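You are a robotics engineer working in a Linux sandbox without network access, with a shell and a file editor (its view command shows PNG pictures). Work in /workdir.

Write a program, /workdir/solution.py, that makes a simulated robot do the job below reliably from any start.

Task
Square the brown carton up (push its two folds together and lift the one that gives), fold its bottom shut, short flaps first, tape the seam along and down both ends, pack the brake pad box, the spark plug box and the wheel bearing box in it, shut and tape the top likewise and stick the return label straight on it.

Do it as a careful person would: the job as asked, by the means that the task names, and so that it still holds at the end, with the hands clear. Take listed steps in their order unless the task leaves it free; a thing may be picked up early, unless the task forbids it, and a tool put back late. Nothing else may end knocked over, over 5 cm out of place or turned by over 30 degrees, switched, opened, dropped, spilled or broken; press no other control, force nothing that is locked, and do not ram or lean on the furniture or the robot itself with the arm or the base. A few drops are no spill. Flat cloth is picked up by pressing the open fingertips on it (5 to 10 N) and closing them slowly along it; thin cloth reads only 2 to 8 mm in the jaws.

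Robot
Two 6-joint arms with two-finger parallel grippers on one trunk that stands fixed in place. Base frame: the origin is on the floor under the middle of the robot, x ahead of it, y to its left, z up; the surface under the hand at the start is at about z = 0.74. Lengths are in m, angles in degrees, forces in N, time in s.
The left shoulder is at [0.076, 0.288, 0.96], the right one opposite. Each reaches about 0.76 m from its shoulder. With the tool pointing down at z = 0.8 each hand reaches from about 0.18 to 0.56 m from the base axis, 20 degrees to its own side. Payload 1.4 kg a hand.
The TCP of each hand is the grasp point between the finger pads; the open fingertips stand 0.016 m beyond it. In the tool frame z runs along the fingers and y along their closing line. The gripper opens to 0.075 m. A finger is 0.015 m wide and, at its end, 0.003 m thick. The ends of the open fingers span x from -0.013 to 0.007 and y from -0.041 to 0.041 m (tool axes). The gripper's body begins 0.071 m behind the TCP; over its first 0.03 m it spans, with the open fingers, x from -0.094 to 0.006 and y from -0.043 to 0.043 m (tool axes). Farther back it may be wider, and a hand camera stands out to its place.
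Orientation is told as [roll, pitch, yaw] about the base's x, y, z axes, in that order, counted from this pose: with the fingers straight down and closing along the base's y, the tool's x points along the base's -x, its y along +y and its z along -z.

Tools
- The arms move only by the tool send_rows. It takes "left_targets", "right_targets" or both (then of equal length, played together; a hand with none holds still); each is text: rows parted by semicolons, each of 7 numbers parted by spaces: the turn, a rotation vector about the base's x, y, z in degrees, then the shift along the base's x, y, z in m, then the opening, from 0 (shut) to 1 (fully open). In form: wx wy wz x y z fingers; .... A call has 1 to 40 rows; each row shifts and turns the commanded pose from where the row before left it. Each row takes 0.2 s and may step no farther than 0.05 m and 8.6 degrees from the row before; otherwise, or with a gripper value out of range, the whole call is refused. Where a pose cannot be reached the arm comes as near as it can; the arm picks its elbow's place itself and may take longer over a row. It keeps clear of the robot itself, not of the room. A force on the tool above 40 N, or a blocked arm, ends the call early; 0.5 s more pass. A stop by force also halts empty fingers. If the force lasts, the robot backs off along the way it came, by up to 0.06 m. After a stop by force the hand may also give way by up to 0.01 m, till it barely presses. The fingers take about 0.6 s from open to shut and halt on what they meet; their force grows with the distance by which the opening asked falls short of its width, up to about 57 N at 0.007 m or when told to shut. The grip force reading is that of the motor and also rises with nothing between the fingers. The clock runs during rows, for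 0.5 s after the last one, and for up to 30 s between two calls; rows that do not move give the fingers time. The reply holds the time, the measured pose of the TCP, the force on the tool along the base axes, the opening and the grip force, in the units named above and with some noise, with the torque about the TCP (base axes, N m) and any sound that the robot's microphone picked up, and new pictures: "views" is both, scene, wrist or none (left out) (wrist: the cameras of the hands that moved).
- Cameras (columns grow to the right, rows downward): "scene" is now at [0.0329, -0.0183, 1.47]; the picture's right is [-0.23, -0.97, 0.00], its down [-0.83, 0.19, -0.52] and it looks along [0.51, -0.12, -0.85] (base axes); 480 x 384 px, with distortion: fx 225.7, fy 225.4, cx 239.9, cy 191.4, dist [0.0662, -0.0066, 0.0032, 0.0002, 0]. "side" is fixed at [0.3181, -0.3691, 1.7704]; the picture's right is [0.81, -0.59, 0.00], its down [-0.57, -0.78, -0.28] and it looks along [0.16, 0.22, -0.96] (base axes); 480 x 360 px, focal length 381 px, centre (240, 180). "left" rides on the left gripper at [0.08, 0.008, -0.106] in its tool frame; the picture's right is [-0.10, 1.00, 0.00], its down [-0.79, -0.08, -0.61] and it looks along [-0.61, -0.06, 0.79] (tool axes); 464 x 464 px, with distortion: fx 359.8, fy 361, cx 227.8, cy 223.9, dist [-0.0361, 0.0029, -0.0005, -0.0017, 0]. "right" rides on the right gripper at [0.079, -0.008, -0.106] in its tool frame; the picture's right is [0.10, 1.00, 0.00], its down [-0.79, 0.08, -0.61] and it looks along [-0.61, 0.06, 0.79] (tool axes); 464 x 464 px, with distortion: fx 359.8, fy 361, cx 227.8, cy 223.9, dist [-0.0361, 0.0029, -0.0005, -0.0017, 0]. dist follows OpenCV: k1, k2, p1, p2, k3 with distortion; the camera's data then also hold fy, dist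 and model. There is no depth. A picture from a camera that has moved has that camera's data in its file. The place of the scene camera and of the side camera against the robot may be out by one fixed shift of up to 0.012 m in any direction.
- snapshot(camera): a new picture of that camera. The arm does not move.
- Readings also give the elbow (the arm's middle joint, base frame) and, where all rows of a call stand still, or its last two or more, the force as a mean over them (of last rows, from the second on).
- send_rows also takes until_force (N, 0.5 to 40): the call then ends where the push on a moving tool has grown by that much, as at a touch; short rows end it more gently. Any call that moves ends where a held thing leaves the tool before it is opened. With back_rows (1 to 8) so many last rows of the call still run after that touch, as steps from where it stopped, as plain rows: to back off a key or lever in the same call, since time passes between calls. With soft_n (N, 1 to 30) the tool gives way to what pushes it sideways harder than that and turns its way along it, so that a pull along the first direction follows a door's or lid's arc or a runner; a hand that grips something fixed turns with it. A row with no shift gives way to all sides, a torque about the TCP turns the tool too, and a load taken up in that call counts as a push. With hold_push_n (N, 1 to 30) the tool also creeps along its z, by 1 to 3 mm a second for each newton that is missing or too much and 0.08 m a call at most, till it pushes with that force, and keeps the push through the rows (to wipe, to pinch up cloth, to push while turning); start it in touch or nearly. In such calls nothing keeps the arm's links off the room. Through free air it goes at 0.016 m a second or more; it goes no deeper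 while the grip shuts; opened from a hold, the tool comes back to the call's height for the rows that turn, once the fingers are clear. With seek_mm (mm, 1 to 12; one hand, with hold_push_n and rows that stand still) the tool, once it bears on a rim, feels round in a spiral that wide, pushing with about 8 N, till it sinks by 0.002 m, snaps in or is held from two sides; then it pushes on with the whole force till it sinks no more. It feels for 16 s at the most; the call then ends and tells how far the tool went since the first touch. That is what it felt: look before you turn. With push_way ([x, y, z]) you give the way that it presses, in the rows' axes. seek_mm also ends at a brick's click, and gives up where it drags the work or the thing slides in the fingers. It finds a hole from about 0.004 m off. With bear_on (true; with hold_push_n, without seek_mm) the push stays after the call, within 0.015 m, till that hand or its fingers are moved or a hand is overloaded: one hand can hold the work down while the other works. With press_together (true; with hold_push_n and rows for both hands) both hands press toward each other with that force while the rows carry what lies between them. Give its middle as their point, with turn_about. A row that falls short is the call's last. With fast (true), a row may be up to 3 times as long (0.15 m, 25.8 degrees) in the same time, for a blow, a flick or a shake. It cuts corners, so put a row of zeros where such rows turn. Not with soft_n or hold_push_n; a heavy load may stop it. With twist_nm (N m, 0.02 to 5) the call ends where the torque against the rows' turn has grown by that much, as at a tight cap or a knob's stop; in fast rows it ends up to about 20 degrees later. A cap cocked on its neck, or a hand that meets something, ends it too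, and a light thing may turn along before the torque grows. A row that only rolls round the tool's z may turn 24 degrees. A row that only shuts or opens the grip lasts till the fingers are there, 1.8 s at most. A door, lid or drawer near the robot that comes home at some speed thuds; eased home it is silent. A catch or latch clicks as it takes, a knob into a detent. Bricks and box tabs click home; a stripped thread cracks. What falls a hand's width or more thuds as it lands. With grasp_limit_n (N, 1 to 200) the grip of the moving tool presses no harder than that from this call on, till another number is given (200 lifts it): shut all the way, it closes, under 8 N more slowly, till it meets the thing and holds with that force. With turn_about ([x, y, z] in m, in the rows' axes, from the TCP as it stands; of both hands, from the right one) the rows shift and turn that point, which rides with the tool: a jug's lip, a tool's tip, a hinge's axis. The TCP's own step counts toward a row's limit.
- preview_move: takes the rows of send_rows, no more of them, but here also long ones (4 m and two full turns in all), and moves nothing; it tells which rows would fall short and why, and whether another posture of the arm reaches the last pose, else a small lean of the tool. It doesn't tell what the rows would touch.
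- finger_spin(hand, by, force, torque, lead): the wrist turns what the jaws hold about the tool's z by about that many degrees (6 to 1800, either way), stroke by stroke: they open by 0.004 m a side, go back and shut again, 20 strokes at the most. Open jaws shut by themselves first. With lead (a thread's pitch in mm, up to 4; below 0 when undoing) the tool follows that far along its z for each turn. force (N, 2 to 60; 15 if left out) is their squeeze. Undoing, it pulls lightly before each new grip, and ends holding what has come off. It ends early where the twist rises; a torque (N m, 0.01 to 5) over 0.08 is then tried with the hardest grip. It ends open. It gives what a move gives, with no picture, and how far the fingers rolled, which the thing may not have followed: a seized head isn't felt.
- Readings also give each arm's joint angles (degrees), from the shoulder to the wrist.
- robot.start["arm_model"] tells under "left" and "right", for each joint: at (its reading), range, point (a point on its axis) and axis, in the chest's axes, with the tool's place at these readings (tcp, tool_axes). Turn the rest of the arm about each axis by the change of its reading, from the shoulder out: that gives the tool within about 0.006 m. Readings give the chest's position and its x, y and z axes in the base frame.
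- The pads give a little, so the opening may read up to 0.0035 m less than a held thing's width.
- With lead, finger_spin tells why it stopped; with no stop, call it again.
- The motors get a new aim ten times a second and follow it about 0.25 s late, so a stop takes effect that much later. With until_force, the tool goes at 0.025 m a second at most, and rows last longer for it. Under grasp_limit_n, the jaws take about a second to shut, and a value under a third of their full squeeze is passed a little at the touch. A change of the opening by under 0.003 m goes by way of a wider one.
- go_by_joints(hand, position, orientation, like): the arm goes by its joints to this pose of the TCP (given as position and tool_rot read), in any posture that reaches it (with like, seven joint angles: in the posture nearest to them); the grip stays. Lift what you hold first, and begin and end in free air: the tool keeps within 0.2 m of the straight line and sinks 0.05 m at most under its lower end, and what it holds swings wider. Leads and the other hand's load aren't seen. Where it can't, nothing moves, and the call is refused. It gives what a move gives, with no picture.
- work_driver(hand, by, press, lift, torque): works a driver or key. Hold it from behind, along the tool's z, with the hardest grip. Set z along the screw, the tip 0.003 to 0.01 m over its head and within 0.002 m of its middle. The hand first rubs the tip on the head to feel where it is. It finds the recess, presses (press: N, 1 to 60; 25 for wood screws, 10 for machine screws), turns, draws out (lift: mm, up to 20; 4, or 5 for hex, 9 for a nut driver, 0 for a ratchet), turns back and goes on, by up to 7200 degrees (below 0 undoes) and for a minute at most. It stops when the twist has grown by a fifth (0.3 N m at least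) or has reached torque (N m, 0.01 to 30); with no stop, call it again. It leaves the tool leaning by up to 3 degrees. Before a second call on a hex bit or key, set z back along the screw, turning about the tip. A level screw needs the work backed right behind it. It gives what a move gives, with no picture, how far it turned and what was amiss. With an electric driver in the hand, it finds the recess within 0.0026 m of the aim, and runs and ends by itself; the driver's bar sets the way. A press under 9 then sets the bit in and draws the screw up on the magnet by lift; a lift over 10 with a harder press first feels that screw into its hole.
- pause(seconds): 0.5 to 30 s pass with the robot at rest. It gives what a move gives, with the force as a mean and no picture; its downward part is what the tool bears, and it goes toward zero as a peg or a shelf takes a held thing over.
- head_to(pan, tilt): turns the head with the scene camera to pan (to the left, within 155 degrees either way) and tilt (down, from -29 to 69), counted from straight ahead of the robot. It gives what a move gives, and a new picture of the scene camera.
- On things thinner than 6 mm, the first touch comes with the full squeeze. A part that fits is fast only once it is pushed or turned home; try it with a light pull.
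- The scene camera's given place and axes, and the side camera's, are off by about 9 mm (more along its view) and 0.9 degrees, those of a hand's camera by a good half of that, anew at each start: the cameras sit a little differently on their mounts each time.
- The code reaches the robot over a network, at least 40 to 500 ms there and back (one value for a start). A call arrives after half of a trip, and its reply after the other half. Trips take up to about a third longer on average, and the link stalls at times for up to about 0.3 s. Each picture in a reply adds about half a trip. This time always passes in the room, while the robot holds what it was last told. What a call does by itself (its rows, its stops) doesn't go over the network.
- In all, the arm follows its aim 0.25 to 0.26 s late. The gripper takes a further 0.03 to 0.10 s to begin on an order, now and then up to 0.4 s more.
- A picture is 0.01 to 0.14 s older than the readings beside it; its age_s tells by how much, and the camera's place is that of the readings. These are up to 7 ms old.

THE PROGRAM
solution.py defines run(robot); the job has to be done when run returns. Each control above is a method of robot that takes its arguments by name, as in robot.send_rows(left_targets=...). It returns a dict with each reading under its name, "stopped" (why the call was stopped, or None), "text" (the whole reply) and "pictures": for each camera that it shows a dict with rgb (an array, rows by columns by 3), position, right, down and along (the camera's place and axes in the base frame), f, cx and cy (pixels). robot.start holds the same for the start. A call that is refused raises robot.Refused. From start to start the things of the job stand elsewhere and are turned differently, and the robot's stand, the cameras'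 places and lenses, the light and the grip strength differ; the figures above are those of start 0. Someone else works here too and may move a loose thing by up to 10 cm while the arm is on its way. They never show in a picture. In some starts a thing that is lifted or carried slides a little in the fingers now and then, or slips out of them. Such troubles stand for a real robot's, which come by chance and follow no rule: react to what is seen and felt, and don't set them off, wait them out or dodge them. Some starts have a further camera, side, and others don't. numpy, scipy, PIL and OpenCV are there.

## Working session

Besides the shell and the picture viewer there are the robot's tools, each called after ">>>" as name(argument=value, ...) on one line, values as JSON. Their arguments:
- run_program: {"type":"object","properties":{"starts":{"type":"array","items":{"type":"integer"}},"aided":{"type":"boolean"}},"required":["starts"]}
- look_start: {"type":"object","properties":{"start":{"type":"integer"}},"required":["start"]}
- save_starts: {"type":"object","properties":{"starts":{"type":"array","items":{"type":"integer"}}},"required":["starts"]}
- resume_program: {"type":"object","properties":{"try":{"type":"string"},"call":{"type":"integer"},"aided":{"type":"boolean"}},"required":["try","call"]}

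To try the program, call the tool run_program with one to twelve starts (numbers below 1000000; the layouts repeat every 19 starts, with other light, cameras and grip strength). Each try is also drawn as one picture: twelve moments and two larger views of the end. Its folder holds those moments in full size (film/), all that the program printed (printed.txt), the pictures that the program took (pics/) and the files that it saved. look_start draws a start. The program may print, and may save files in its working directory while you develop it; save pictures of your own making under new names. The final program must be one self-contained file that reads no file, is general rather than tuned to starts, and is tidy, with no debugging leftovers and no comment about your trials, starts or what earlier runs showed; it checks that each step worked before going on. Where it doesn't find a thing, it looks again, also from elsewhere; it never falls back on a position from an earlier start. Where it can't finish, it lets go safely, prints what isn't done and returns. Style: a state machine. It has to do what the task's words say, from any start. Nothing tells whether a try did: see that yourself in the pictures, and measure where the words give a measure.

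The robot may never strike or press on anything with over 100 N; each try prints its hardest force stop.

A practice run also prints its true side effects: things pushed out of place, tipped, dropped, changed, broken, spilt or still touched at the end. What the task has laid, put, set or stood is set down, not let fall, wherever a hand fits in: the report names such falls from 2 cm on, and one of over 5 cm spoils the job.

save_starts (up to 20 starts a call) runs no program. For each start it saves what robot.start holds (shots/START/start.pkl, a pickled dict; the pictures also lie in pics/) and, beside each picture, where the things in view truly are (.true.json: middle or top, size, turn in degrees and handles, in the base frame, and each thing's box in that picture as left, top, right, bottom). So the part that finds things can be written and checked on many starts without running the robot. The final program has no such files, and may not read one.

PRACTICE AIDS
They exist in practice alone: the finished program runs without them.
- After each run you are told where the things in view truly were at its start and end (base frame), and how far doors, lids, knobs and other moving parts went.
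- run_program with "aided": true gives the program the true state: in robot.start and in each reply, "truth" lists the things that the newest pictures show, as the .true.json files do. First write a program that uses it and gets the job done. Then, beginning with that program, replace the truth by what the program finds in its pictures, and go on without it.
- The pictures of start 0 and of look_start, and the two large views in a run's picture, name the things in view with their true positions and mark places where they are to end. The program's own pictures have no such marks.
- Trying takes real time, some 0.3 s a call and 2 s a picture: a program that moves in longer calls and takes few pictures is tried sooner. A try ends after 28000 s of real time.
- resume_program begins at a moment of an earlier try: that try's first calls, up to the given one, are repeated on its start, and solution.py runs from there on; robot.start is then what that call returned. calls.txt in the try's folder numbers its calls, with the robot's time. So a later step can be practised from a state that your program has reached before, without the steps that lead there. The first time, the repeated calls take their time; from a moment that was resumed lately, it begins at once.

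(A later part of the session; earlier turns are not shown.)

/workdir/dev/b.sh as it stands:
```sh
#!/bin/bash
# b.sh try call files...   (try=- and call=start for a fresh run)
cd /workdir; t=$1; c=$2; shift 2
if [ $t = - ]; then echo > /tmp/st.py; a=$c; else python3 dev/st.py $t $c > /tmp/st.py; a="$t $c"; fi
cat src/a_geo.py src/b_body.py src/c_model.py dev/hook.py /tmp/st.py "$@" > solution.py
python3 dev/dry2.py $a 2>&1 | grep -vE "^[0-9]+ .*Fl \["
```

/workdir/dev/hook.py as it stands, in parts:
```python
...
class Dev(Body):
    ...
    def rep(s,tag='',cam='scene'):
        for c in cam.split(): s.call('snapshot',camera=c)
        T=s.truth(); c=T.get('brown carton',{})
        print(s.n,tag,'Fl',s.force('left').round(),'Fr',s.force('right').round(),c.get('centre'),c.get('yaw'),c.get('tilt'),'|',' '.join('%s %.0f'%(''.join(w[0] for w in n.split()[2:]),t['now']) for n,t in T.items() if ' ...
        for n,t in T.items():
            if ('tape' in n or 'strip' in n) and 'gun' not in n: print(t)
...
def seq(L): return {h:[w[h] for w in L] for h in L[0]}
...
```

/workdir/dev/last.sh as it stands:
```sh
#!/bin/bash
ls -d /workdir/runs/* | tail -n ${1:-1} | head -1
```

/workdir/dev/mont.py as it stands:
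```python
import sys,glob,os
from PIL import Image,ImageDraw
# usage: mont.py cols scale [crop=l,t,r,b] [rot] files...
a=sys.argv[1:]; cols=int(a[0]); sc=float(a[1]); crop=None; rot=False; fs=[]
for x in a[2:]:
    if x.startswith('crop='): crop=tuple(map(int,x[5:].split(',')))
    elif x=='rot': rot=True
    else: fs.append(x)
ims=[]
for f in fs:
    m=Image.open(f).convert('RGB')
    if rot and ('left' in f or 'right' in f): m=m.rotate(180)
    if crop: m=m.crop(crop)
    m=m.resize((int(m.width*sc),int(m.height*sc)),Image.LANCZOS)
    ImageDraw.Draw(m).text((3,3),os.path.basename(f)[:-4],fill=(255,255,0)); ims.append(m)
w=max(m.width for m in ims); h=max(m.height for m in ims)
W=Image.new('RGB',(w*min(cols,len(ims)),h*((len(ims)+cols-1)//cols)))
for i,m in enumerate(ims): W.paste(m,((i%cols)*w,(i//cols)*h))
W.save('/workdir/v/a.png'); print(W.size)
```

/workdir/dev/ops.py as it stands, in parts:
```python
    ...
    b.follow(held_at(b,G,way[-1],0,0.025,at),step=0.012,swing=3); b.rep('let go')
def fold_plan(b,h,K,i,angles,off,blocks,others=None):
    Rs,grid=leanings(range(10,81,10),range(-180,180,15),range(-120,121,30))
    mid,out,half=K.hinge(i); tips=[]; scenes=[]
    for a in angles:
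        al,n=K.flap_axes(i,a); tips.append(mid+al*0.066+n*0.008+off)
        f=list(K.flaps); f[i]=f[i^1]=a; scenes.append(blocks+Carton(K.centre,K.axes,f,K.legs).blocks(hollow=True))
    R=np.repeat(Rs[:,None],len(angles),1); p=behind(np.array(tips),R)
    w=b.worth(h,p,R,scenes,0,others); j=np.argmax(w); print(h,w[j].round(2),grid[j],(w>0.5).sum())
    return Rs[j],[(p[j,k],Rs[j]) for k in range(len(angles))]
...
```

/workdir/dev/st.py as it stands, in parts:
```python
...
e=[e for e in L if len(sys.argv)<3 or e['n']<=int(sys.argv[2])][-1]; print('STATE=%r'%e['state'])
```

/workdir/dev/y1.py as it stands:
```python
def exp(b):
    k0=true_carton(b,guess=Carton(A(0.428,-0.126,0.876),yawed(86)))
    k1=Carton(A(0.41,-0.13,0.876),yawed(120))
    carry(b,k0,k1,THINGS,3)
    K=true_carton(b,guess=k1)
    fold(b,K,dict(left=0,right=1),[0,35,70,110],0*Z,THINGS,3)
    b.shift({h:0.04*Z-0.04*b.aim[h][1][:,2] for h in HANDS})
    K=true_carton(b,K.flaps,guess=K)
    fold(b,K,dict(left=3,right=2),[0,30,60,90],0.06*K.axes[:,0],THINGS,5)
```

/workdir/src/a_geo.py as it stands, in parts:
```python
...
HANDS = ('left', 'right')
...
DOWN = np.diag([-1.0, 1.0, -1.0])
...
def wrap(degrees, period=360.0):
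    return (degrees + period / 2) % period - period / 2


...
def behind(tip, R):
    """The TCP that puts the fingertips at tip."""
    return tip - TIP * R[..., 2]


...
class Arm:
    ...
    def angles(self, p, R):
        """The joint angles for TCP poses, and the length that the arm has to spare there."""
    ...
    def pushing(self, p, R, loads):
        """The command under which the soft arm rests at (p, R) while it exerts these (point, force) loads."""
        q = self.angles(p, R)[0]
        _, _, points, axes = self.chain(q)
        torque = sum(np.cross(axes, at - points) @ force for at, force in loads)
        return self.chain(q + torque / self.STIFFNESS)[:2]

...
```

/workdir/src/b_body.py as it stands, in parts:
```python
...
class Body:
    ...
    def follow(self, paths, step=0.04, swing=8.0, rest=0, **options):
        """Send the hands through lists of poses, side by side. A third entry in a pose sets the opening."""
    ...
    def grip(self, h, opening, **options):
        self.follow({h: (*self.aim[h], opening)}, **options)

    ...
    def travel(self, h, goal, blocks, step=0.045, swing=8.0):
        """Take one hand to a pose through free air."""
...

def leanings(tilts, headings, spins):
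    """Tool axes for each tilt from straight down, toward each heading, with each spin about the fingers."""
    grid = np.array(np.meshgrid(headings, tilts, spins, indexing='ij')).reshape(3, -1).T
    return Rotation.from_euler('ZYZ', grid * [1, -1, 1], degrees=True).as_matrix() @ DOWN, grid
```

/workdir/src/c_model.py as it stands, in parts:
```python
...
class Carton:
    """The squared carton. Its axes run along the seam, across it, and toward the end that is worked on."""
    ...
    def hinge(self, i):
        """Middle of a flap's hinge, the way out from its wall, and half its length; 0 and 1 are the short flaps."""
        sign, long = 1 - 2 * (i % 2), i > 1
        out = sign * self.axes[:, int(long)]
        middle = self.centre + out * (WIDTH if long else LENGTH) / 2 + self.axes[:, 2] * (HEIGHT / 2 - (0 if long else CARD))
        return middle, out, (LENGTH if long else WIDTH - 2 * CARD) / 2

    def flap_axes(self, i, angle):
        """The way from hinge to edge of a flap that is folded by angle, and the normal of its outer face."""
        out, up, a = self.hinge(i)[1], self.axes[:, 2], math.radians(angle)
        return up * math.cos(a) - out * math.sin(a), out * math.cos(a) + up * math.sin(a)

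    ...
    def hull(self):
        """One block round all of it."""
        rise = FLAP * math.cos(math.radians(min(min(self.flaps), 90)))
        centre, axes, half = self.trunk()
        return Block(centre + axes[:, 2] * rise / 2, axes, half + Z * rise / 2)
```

```bash
cd /workdir; python3 - <<'E'
s=open('src/b_body.py').read()
s=s.replace('''

def leanings(''','''
    def sweep(self, h, tips, scenes, others=None):
        """Tool axes for each place of the shut fingertips, turning little between them, and the worst worth."""
        R = leanings(range(10, 81, 10), range(-165, 181, 15), range(-120, 121, 20))
        stages = []
        for k, (tip, blocks) in enumerate(zip(tips, scenes)):
            worth = self.worth(h, behind(tip, R)[:, None], R[:, None], [blocks], 0, others and others[k:k + 1])
            keep = np.argsort(-worth)[:500]
            cost, came = 150 * (1 - worth[keep]) ** 2, None
            if stages:
                trace = R[keep].reshape(-1, 9) @ R[stages[-1][0]].reshape(-1, 9).T
                total = stages[-1][1] + np.degrees(np.arccos(np.clip((trace - 1) / 2, -1, 1))) ** 2 / 30
                cost, came = cost + total.min(1), total.argmin(1)
            stages.append((keep, cost, came, worth[keep]))
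        i, axes, worst = int(np.argmin(stages[-1][1])), [], 1.0
        for keep, _, came, worth in reversed(stages):
            axes.insert(0, R[keep[i]])
            worst, i = min(worst, worth[i]), i if came is None else came[i]
        return axes, worst


def leanings(''').replace("as_matrix() @ DOWN, grid","as_matrix() @ DOWN")
open('src/b_body.py','w').write(s)
s=open('dev/ops.py').read()
i=s.index('def fold_plan'); j=s.index('THINGS=')
s=s[:i]+'''def zyz(R): e=Rotation.from_matrix(R@DOWN).as_euler('ZYZ',degrees=True); return (round(wrap(e[0]+180)),round(e[1]),round(wrap(e[2]+180)))
def fold_plan(b,h,K,i,angles,off,blocks,others=None):
    mid,out,half=K.hinge(i); tips=[]; scenes=[]
    for a in angles:
        al,n=K.flap_axes(i,a); tips.append(mid+al*0.066+n*0.008+off)
        f=list(K.flaps); f[i]=f[i^1]=a; scenes.append(blocks+Carton(K.centre,K.axes,f,K.legs).blocks(hollow=True))
    Rs,w=b.sweep(h,tips,scenes,others); print(h,round(w,2),[zyz(R) for R in Rs])
    return Rs,[(behind(t,R),R) for t,R in zip(tips,Rs)]
def fold(b,K,flap,angles,off,blocks,force):
    P={}; P['left']=fold_plan(b,'left',K,flap['left'],angles,off,blocks); P['right']=fold_plan(b,'right',K,flap['right'],angles,off,blocks,P['left'][1])
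    from scipy.spatial.transform import Slerp
    def w(a,gap=0,F=0):
        o={}
        for h,i in flap.items():
            al,n=K.flap_axes(i,a); t=K.hinge(i)[0]+al*0.066+n*(0.006+gap)+off; R=Slerp(angles,Rotation.from_matrix(P[h][0]))(a).as_matrix()
            o[h]=b.arms[h].pushing(behind(t,R),R,[(t,-F*n)])
        return o
    for h in HANDS: b.grip(h,0); b.travel(h,w(0,0.02)[h],blocks+[K.hull()])
    b.rep('ready'); top=angles[-1]
    for th in np.linspace(0,top,5)[1:]: b.follow(seq([w(a,F=force*(0.2+a/110)) for a in (th-top/8,th)]),step=0.012); b.rep(th)
    rest=0.59*(top-12); b.follow(seq([w(a) for a in np.linspace(top,rest,4)]+[w(rest,0.02)]),step=0.015); b.rep('free')
    K.flaps[flap['left']]=K.flaps[flap['right']]=rest
'''+s[j:]
open('dev/ops.py','w').write(s)
E
time dev/b.sh 019 49 dev/ops.py dev/y1.py
```

```text
left 1.0 (25, 45, 1) 13
right 1.0 (45, 30, 1) 3
left 1.0 [(-75, 50, 0), (-75, 50, 0), (-75, 50, 0), (-75, 50, 0)]
right 1.0 [(60, 20, -120), (60, 20, -120), (60, 10, -120), (60, 10, -120)]
79 right [ 0.442 -0.209  1.074] BAD 1 (-8.0, 1, array([  3.,  30.,  33., 110.,  11., -64.]))
left -0.98 [(-90, 40, 20), (-90, 40, 20), (-105, 40, 40), (-105, 40, 40)]
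right 0.08 [(60, 50, 0), (60, 50, 0), (60, 50, 0), (75, 70, -20)]
83 right [ 0.442 -0.209  1.074] BAD 1 (-8.0, 0, array([  3.,  30.,  33., 110.,  11., -64.]))
84 right [ 0.278 -0.144  1.003] BAD 1 (-3.9, 0, array([  4.,  24.,  41., 106.,  12., -59.]))
real	0m5.446s
user	0m5.299s
sys	0m0.408s
```

```bash
cd /workdir; python3 - <<'E'
s=open('dev/ops.py').read()
s=s.replace("f=list(K.flaps); f[i]=f[i^1]=a;","f=[max(v,a) if j<=(i|1) else v for j,v in enumerate(K.flaps)];").replace("b.travel(h,w(0,0.02)[h],blocks+[K.hull()])","b.travel(h,w(0,0.02)[h],blocks+K.blocks())")
open('dev/ops.py','w').write(s)
E
sed -i '/b.shift/d' dev/y1.py; time dev/b.sh 019 49 dev/ops.py dev/y1.py
```

```text
left 1.0 (25, 45, 1) 13
right 1.0 (45, 30, 1) 3
left 1.0 [(-75, 50, 0), (-75, 50, 0), (-75, 50, 0), (-75, 50, 0)]
right 1.0 [(60, 20, -120), (60, 20, -120), (60, 10, -120), (60, 10, -120)]
left 1.0 [(-105, 60, 0), (-105, 60, 0), (-105, 60, 0), (-105, 60, 0)]
right 1.0 [(-15, 70, -20), (-15, 70, -20), (-15, 70, -20), (-15, 70, -20)]
real	0m5.629s
user	0m5.971s
sys	0m0.448s
```

>>> resume_program(try="019_start14", call=49, aided=true)

```text
start 14: the program ran to its end; ended at 177 s after 46 calls; force stops 0; side effects: rt carton is still touched; rt carton back bottom is still touched; rt carton front bottom is still touched; picture: runs/023_start14/film.png
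truly, at the start (base frame, m): brown carton middle [0.46, -0.06, 0.742], turned -90.0 degrees; brake pad box middle [0.321, 0.267, 0.757], turned -93.0 degrees; brown carton inside top [0.415, -0.06, 0.828], turned -90.0 degrees; spark plug box middle [0.365, 0.119, 0.753], turned -65.0 degrees; wheel bearing box middle [0.545, 0.323, 0.752], turned 61.0 degrees; return label middle [0.585, 0.19, 0.815], turned -90.0 degrees; brown carton front bottom flap middle [0.366, -0.06, 0.742], turned to 0.0 degrees (shut 90.0, open 0.0); brown carton left bottom flap middle [0.37, -0.025, 0.749], turned to 0.0 degrees (shut 90.0, open 0.0); brown carton back bottom flap middle [0.366, -0.23, 0.752], turned to 0.0 degrees (shut 90.0, open 0.0); brown carton left wall middle [0.46, -0.025, 0.749], turned to 2.0 degrees (shut 90.0, open 0.0); brown carton back wall middle [0.46, -0.23, 0.752], turned to 178.0 degrees (shut 90.0, open 0.0); brown carton left top flap middle [0.55, -0.025, 0.749], turned to 0.0 degrees (shut 90.0, open 0.0); brown carton front top flap middle [0.554, -0.06, 0.742], turned to 0.0 degrees (shut 90.0, open 0.0); label feeder middle [0.611, 0.19, 0.777], turned -90.0 degrees; brown carton back top flap middle [0.554, -0.23, 0.752], turned to 0.0 degrees (shut 90.0, open 0.0)
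truly, at the end (base frame, m): brown carton middle [0.287, -0.083, 0.893], turned -64.0 degrees; brake pad box middle [0.313, 0.295, 0.757], turned -92.0 degrees; brown carton inside top [0.363, -0.045, 0.942], turned -64.0 degrees; spark plug box middle [0.365, 0.164, 0.753], turned -75.0 degrees; wheel bearing box middle [0.545, 0.323, 0.752], turned 61.0 degrees; return label middle [0.585, 0.19, 0.815], turned -90.0 degrees; brown carton front bottom flap middle [0.279, -0.085, 0.986], turned to -4.8 degrees (shut 90.0, open 0.0); brown carton back bottom flap middle [0.442, -0.038, 0.995], turned to 9.7 degrees (shut 90.0, open 0.0); brown carton left bottom flap middle [0.32, 0.026, 0.977], turned to 37.0 degrees (shut 90.0, open 0.0); brown carton back wall middle [0.454, -0.034, 0.903], turned to 99.7 degrees (shut 90.0, open 0.0); brown carton left wall middle [0.318, 0.052, 0.895], turned to 80.3 degrees (shut 90.0, open 0.0); brown carton front top flap middle [0.293, -0.082, 0.799], turned to -0.1 degrees (shut 90.0, open 0.0); brown carton left top flap middle [0.323, 0.051, 0.805], turned to 0.7 degrees (shut 90.0, open 0.0); brown carton right bottom flap middle [0.418, -0.17, 0.99], turned to -1.5 degrees (shut 90.0, open 0.0); brown carton right wall middle [0.423, -0.168, 0.9], turned to 80.3 degrees (shut 90.0, open 0.0); brown carton back top flap middle [0.458, -0.034, 0.809], turned to 1.2 degrees (shut 90.0, open 0.0)
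truly, parts that move: brown carton front bottom flap turns from 90 (shut) to 0 (open) degrees: 0 at the start, -12.4 to 2.1 on the way, -4.8 at the end; brown carton left bottom flap turns from 90 (shut) to 0 (open) degrees: 0 at the start, 0 to 68.1 on the way, 37 at the end; brown carton back bottom flap turns from 90 (shut) to 0 (open) degrees: 0 at the start, -2.3 to 16.4 on the way, 9.7 at the end; brown carton left wall turns from 90 (shut) to 0 (open) degrees: 2 at the start, 2 to 127.4 on the way, 80.3 at the end; brown carton back wall turns from 90 (shut) to 0 (open) degrees: 178 at the start, 52.6 to 178 on the way, 99.7 at the end; brown carton left top flap turns from 90 (shut) to 0 (open) degrees: 0 at the start, -0.5 to 0.7 on the way, 0.7 at the end; brown carton front top flap turns from 90 (shut) to 0 (open) degrees: 0 at the start, -11.9 to 1.5 on the way, -0.1 at the end; brown carton back top flap turns from 90 (shut) to 0 (open) degrees: 0 at the start, -0.9 to 14.2 on the way, 1.2 at the end
carton [ 0.4285 -0.126   0.876 ] 86.0
left 1.0 (25, 45, 1) 13
right 1.0 (45, 30, 1) 3
56 clasped Fl [-0.  8.  1.] Fr [-1. -8.  0.] [0.346, -0.119, 0.877] -95.0 90 | rw 92 lw 92 lbf 8
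58 half Fl [ 1.  2. -1.] Fr [ 0. -2.  1.] [0.323, -0.17, 0.894] -88.0 95 | lw 115 rw 115 lbf 8
60 down Fl [-1.  2.  2.] Fr [-1. -1.  1.] [0.345, -0.209, 0.885] -72.0 93 | lw 127 rw 127 lbf 6
62 let go Fl [ 0.  0. -1.] Fr [-2.  2.  1.] [0.316, -0.174, 0.876] -70.0 90 | lw 97 rw 97 lbf 6
carton [ 0.393  -0.1335  0.876 ] 110.0
left 1.0 [(-75, 50, 0), (-75, 50, 0), (-75, 50, 0), (-75, 50, 0)]
right 1.0 [(60, 20, -120), (60, 20, -120), (60, 20, -120), (60, 20, -120)]
68 ready Fl [ 0. -0. -0.] Fr [ 3. -1.  1.] [0.316, -0.174, 0.876] -70.0 90 | lbf 6 rw 97 lw 97
70 27.5 Fl [-3.  4.  1.] Fr [ 3. -4.  2.] [0.31, -0.163, 0.876] -70.0 90 | rbf 11 lbf 22 rw 93 lw 93
72 55.0 Fl [-2.  5.  3.] Fr [ 4. -6.  2.] [0.302, -0.149, 0.876] -69.0 90 | rbf 12 lbf 60 rw 93 lw 93
74 82.5 Fl [0. 1. 1.] Fr [3. 0. 1.] [0.28, -0.102, 0.876] -70.0 90 | rw 89 lbf 44 lw 89
76 110.0 Fl [-1. -2.  4.] Fr [0. 0. 1.] [0.273, -0.082, 0.877] -71.0 89 | rw 89 lbf 68 lw 89
78 free Fl [-1.  0. -2.] Fr [-1.  1. -1.] [0.279, -0.087, 0.876] -71.0 90 | lbf 37 rw 88 lw 88
carton [ 0.3615 -0.0615  0.876 ] 109.0
left 1.0 [(-105, 60, 0), (-105, 60, 0), (-105, 60, 0), (-105, 60, 0)]
right 1.0 [(75, 50, 80), (75, 50, 80), (75, 50, 80), (75, 50, 80)]
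85 ready Fl [-2.  0. -1.] Fr [ 0. -1. -0.] [0.279, -0.087, 0.876] -71.0 90 | lbf 37 lw 88 rw 88
87 22.5 Fl [8. 2. 1.] Fr [-7. -3. -0.] [0.283, -0.085, 0.876] -70.0 90 | bbf 6 lbf 37 lw 86 rw 86
89 45.0 Fl [10.  4.  4.] Fr [-9. -3.  2.] [0.29, -0.079, 0.876] -65.0 90 | fbf -6 bbf 11 lbf 37 lw 78 rw 78
91 67.5 Fl [11.  6.  8.] Fr [-14.  -6.  10.] [0.301, -0.072, 0.876] -64.0 90 | fbf -8 bbf 12 lbf 38 lw 77 ftf -7 rw 77 btf 7
93 90.0 Fl [12.  5. 10.] Fr [-14.  -8.  16.] [0.314, -0.058, 0.875] -63.0 90 | fbf -12 bbf 16 lbf 38 lw 72 ftf -12 rbf -3 btf 14 rw 72
95 free Fl [2. 2. 0.] Fr [-3. -2. -4.] [0.287, -0.083, 0.893] -64.0 87 | fbf -5 bbf 10 lbf 37 lw 80 rw 80
```

```bash
cd /workdir; python3 dev/mont.py 6 1 crop=110,70,390,290 $(dev/last.sh)/c0*scene.png
```

```text
(1680, 880)
```

View /workdir/v/a.png

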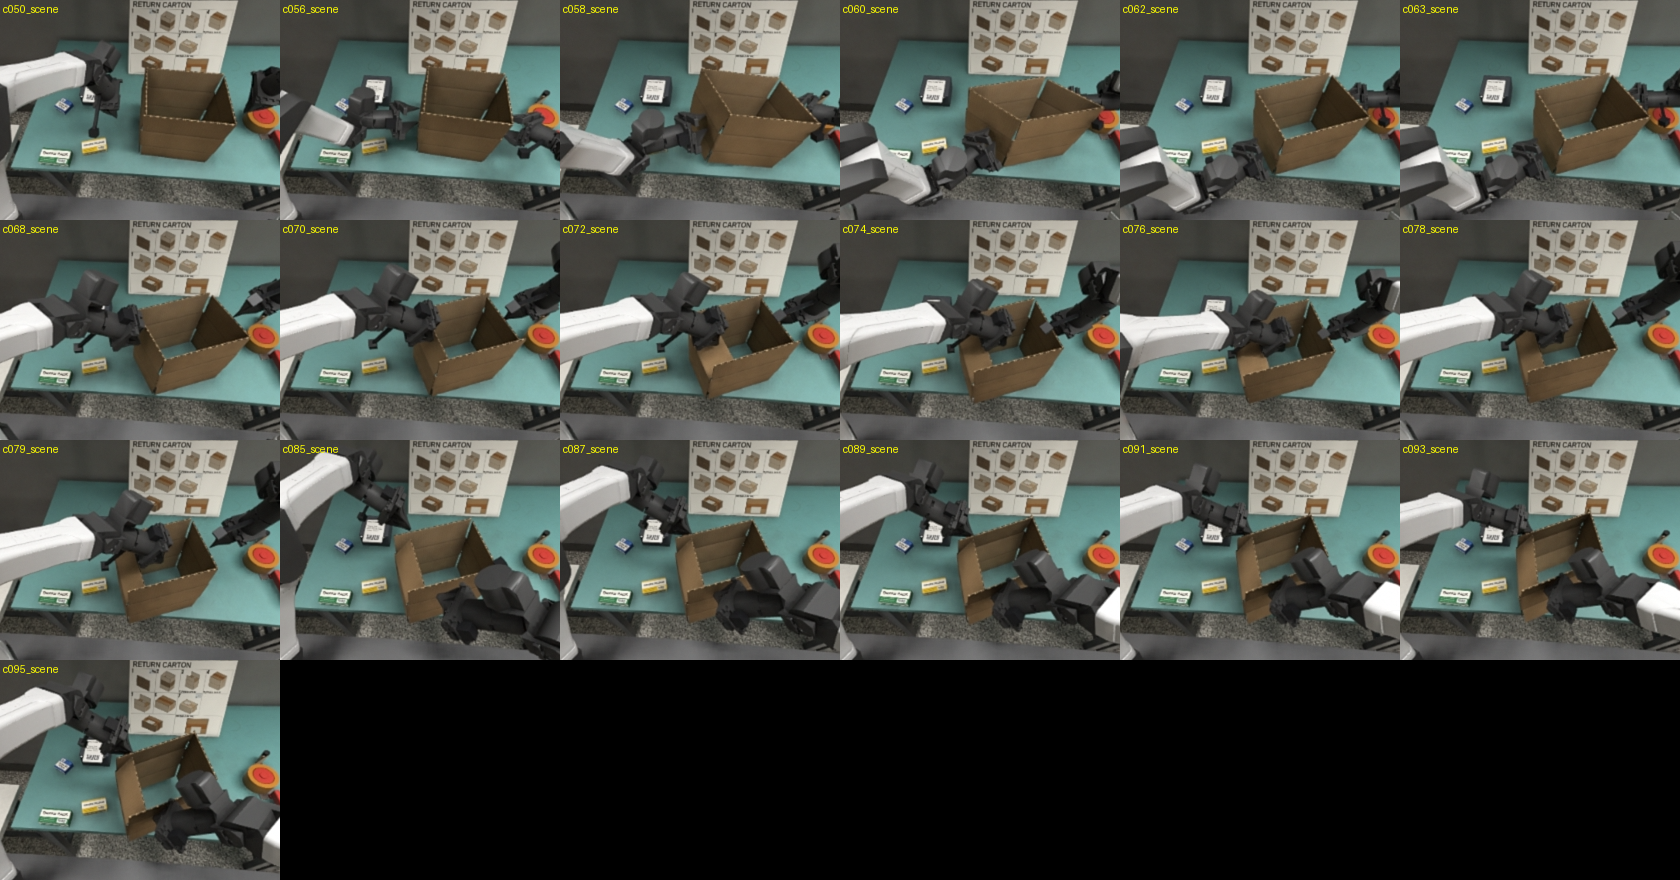

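```bash
cd /workdir; ls; ls runs | tail -30
```

```text
dev
pics
runs
shots
solution.py
src
start0
v
002_start3
003_start3
004_start3
005_start3
006_start3
007_start3
008_start14
009_start14
010_start14
011_start14
012_start14
013_start14
014_start14
015_start14
016_start14
017_start14
018_start14
019_start14
020_start14
021_start14
022_start14
023_start14
```

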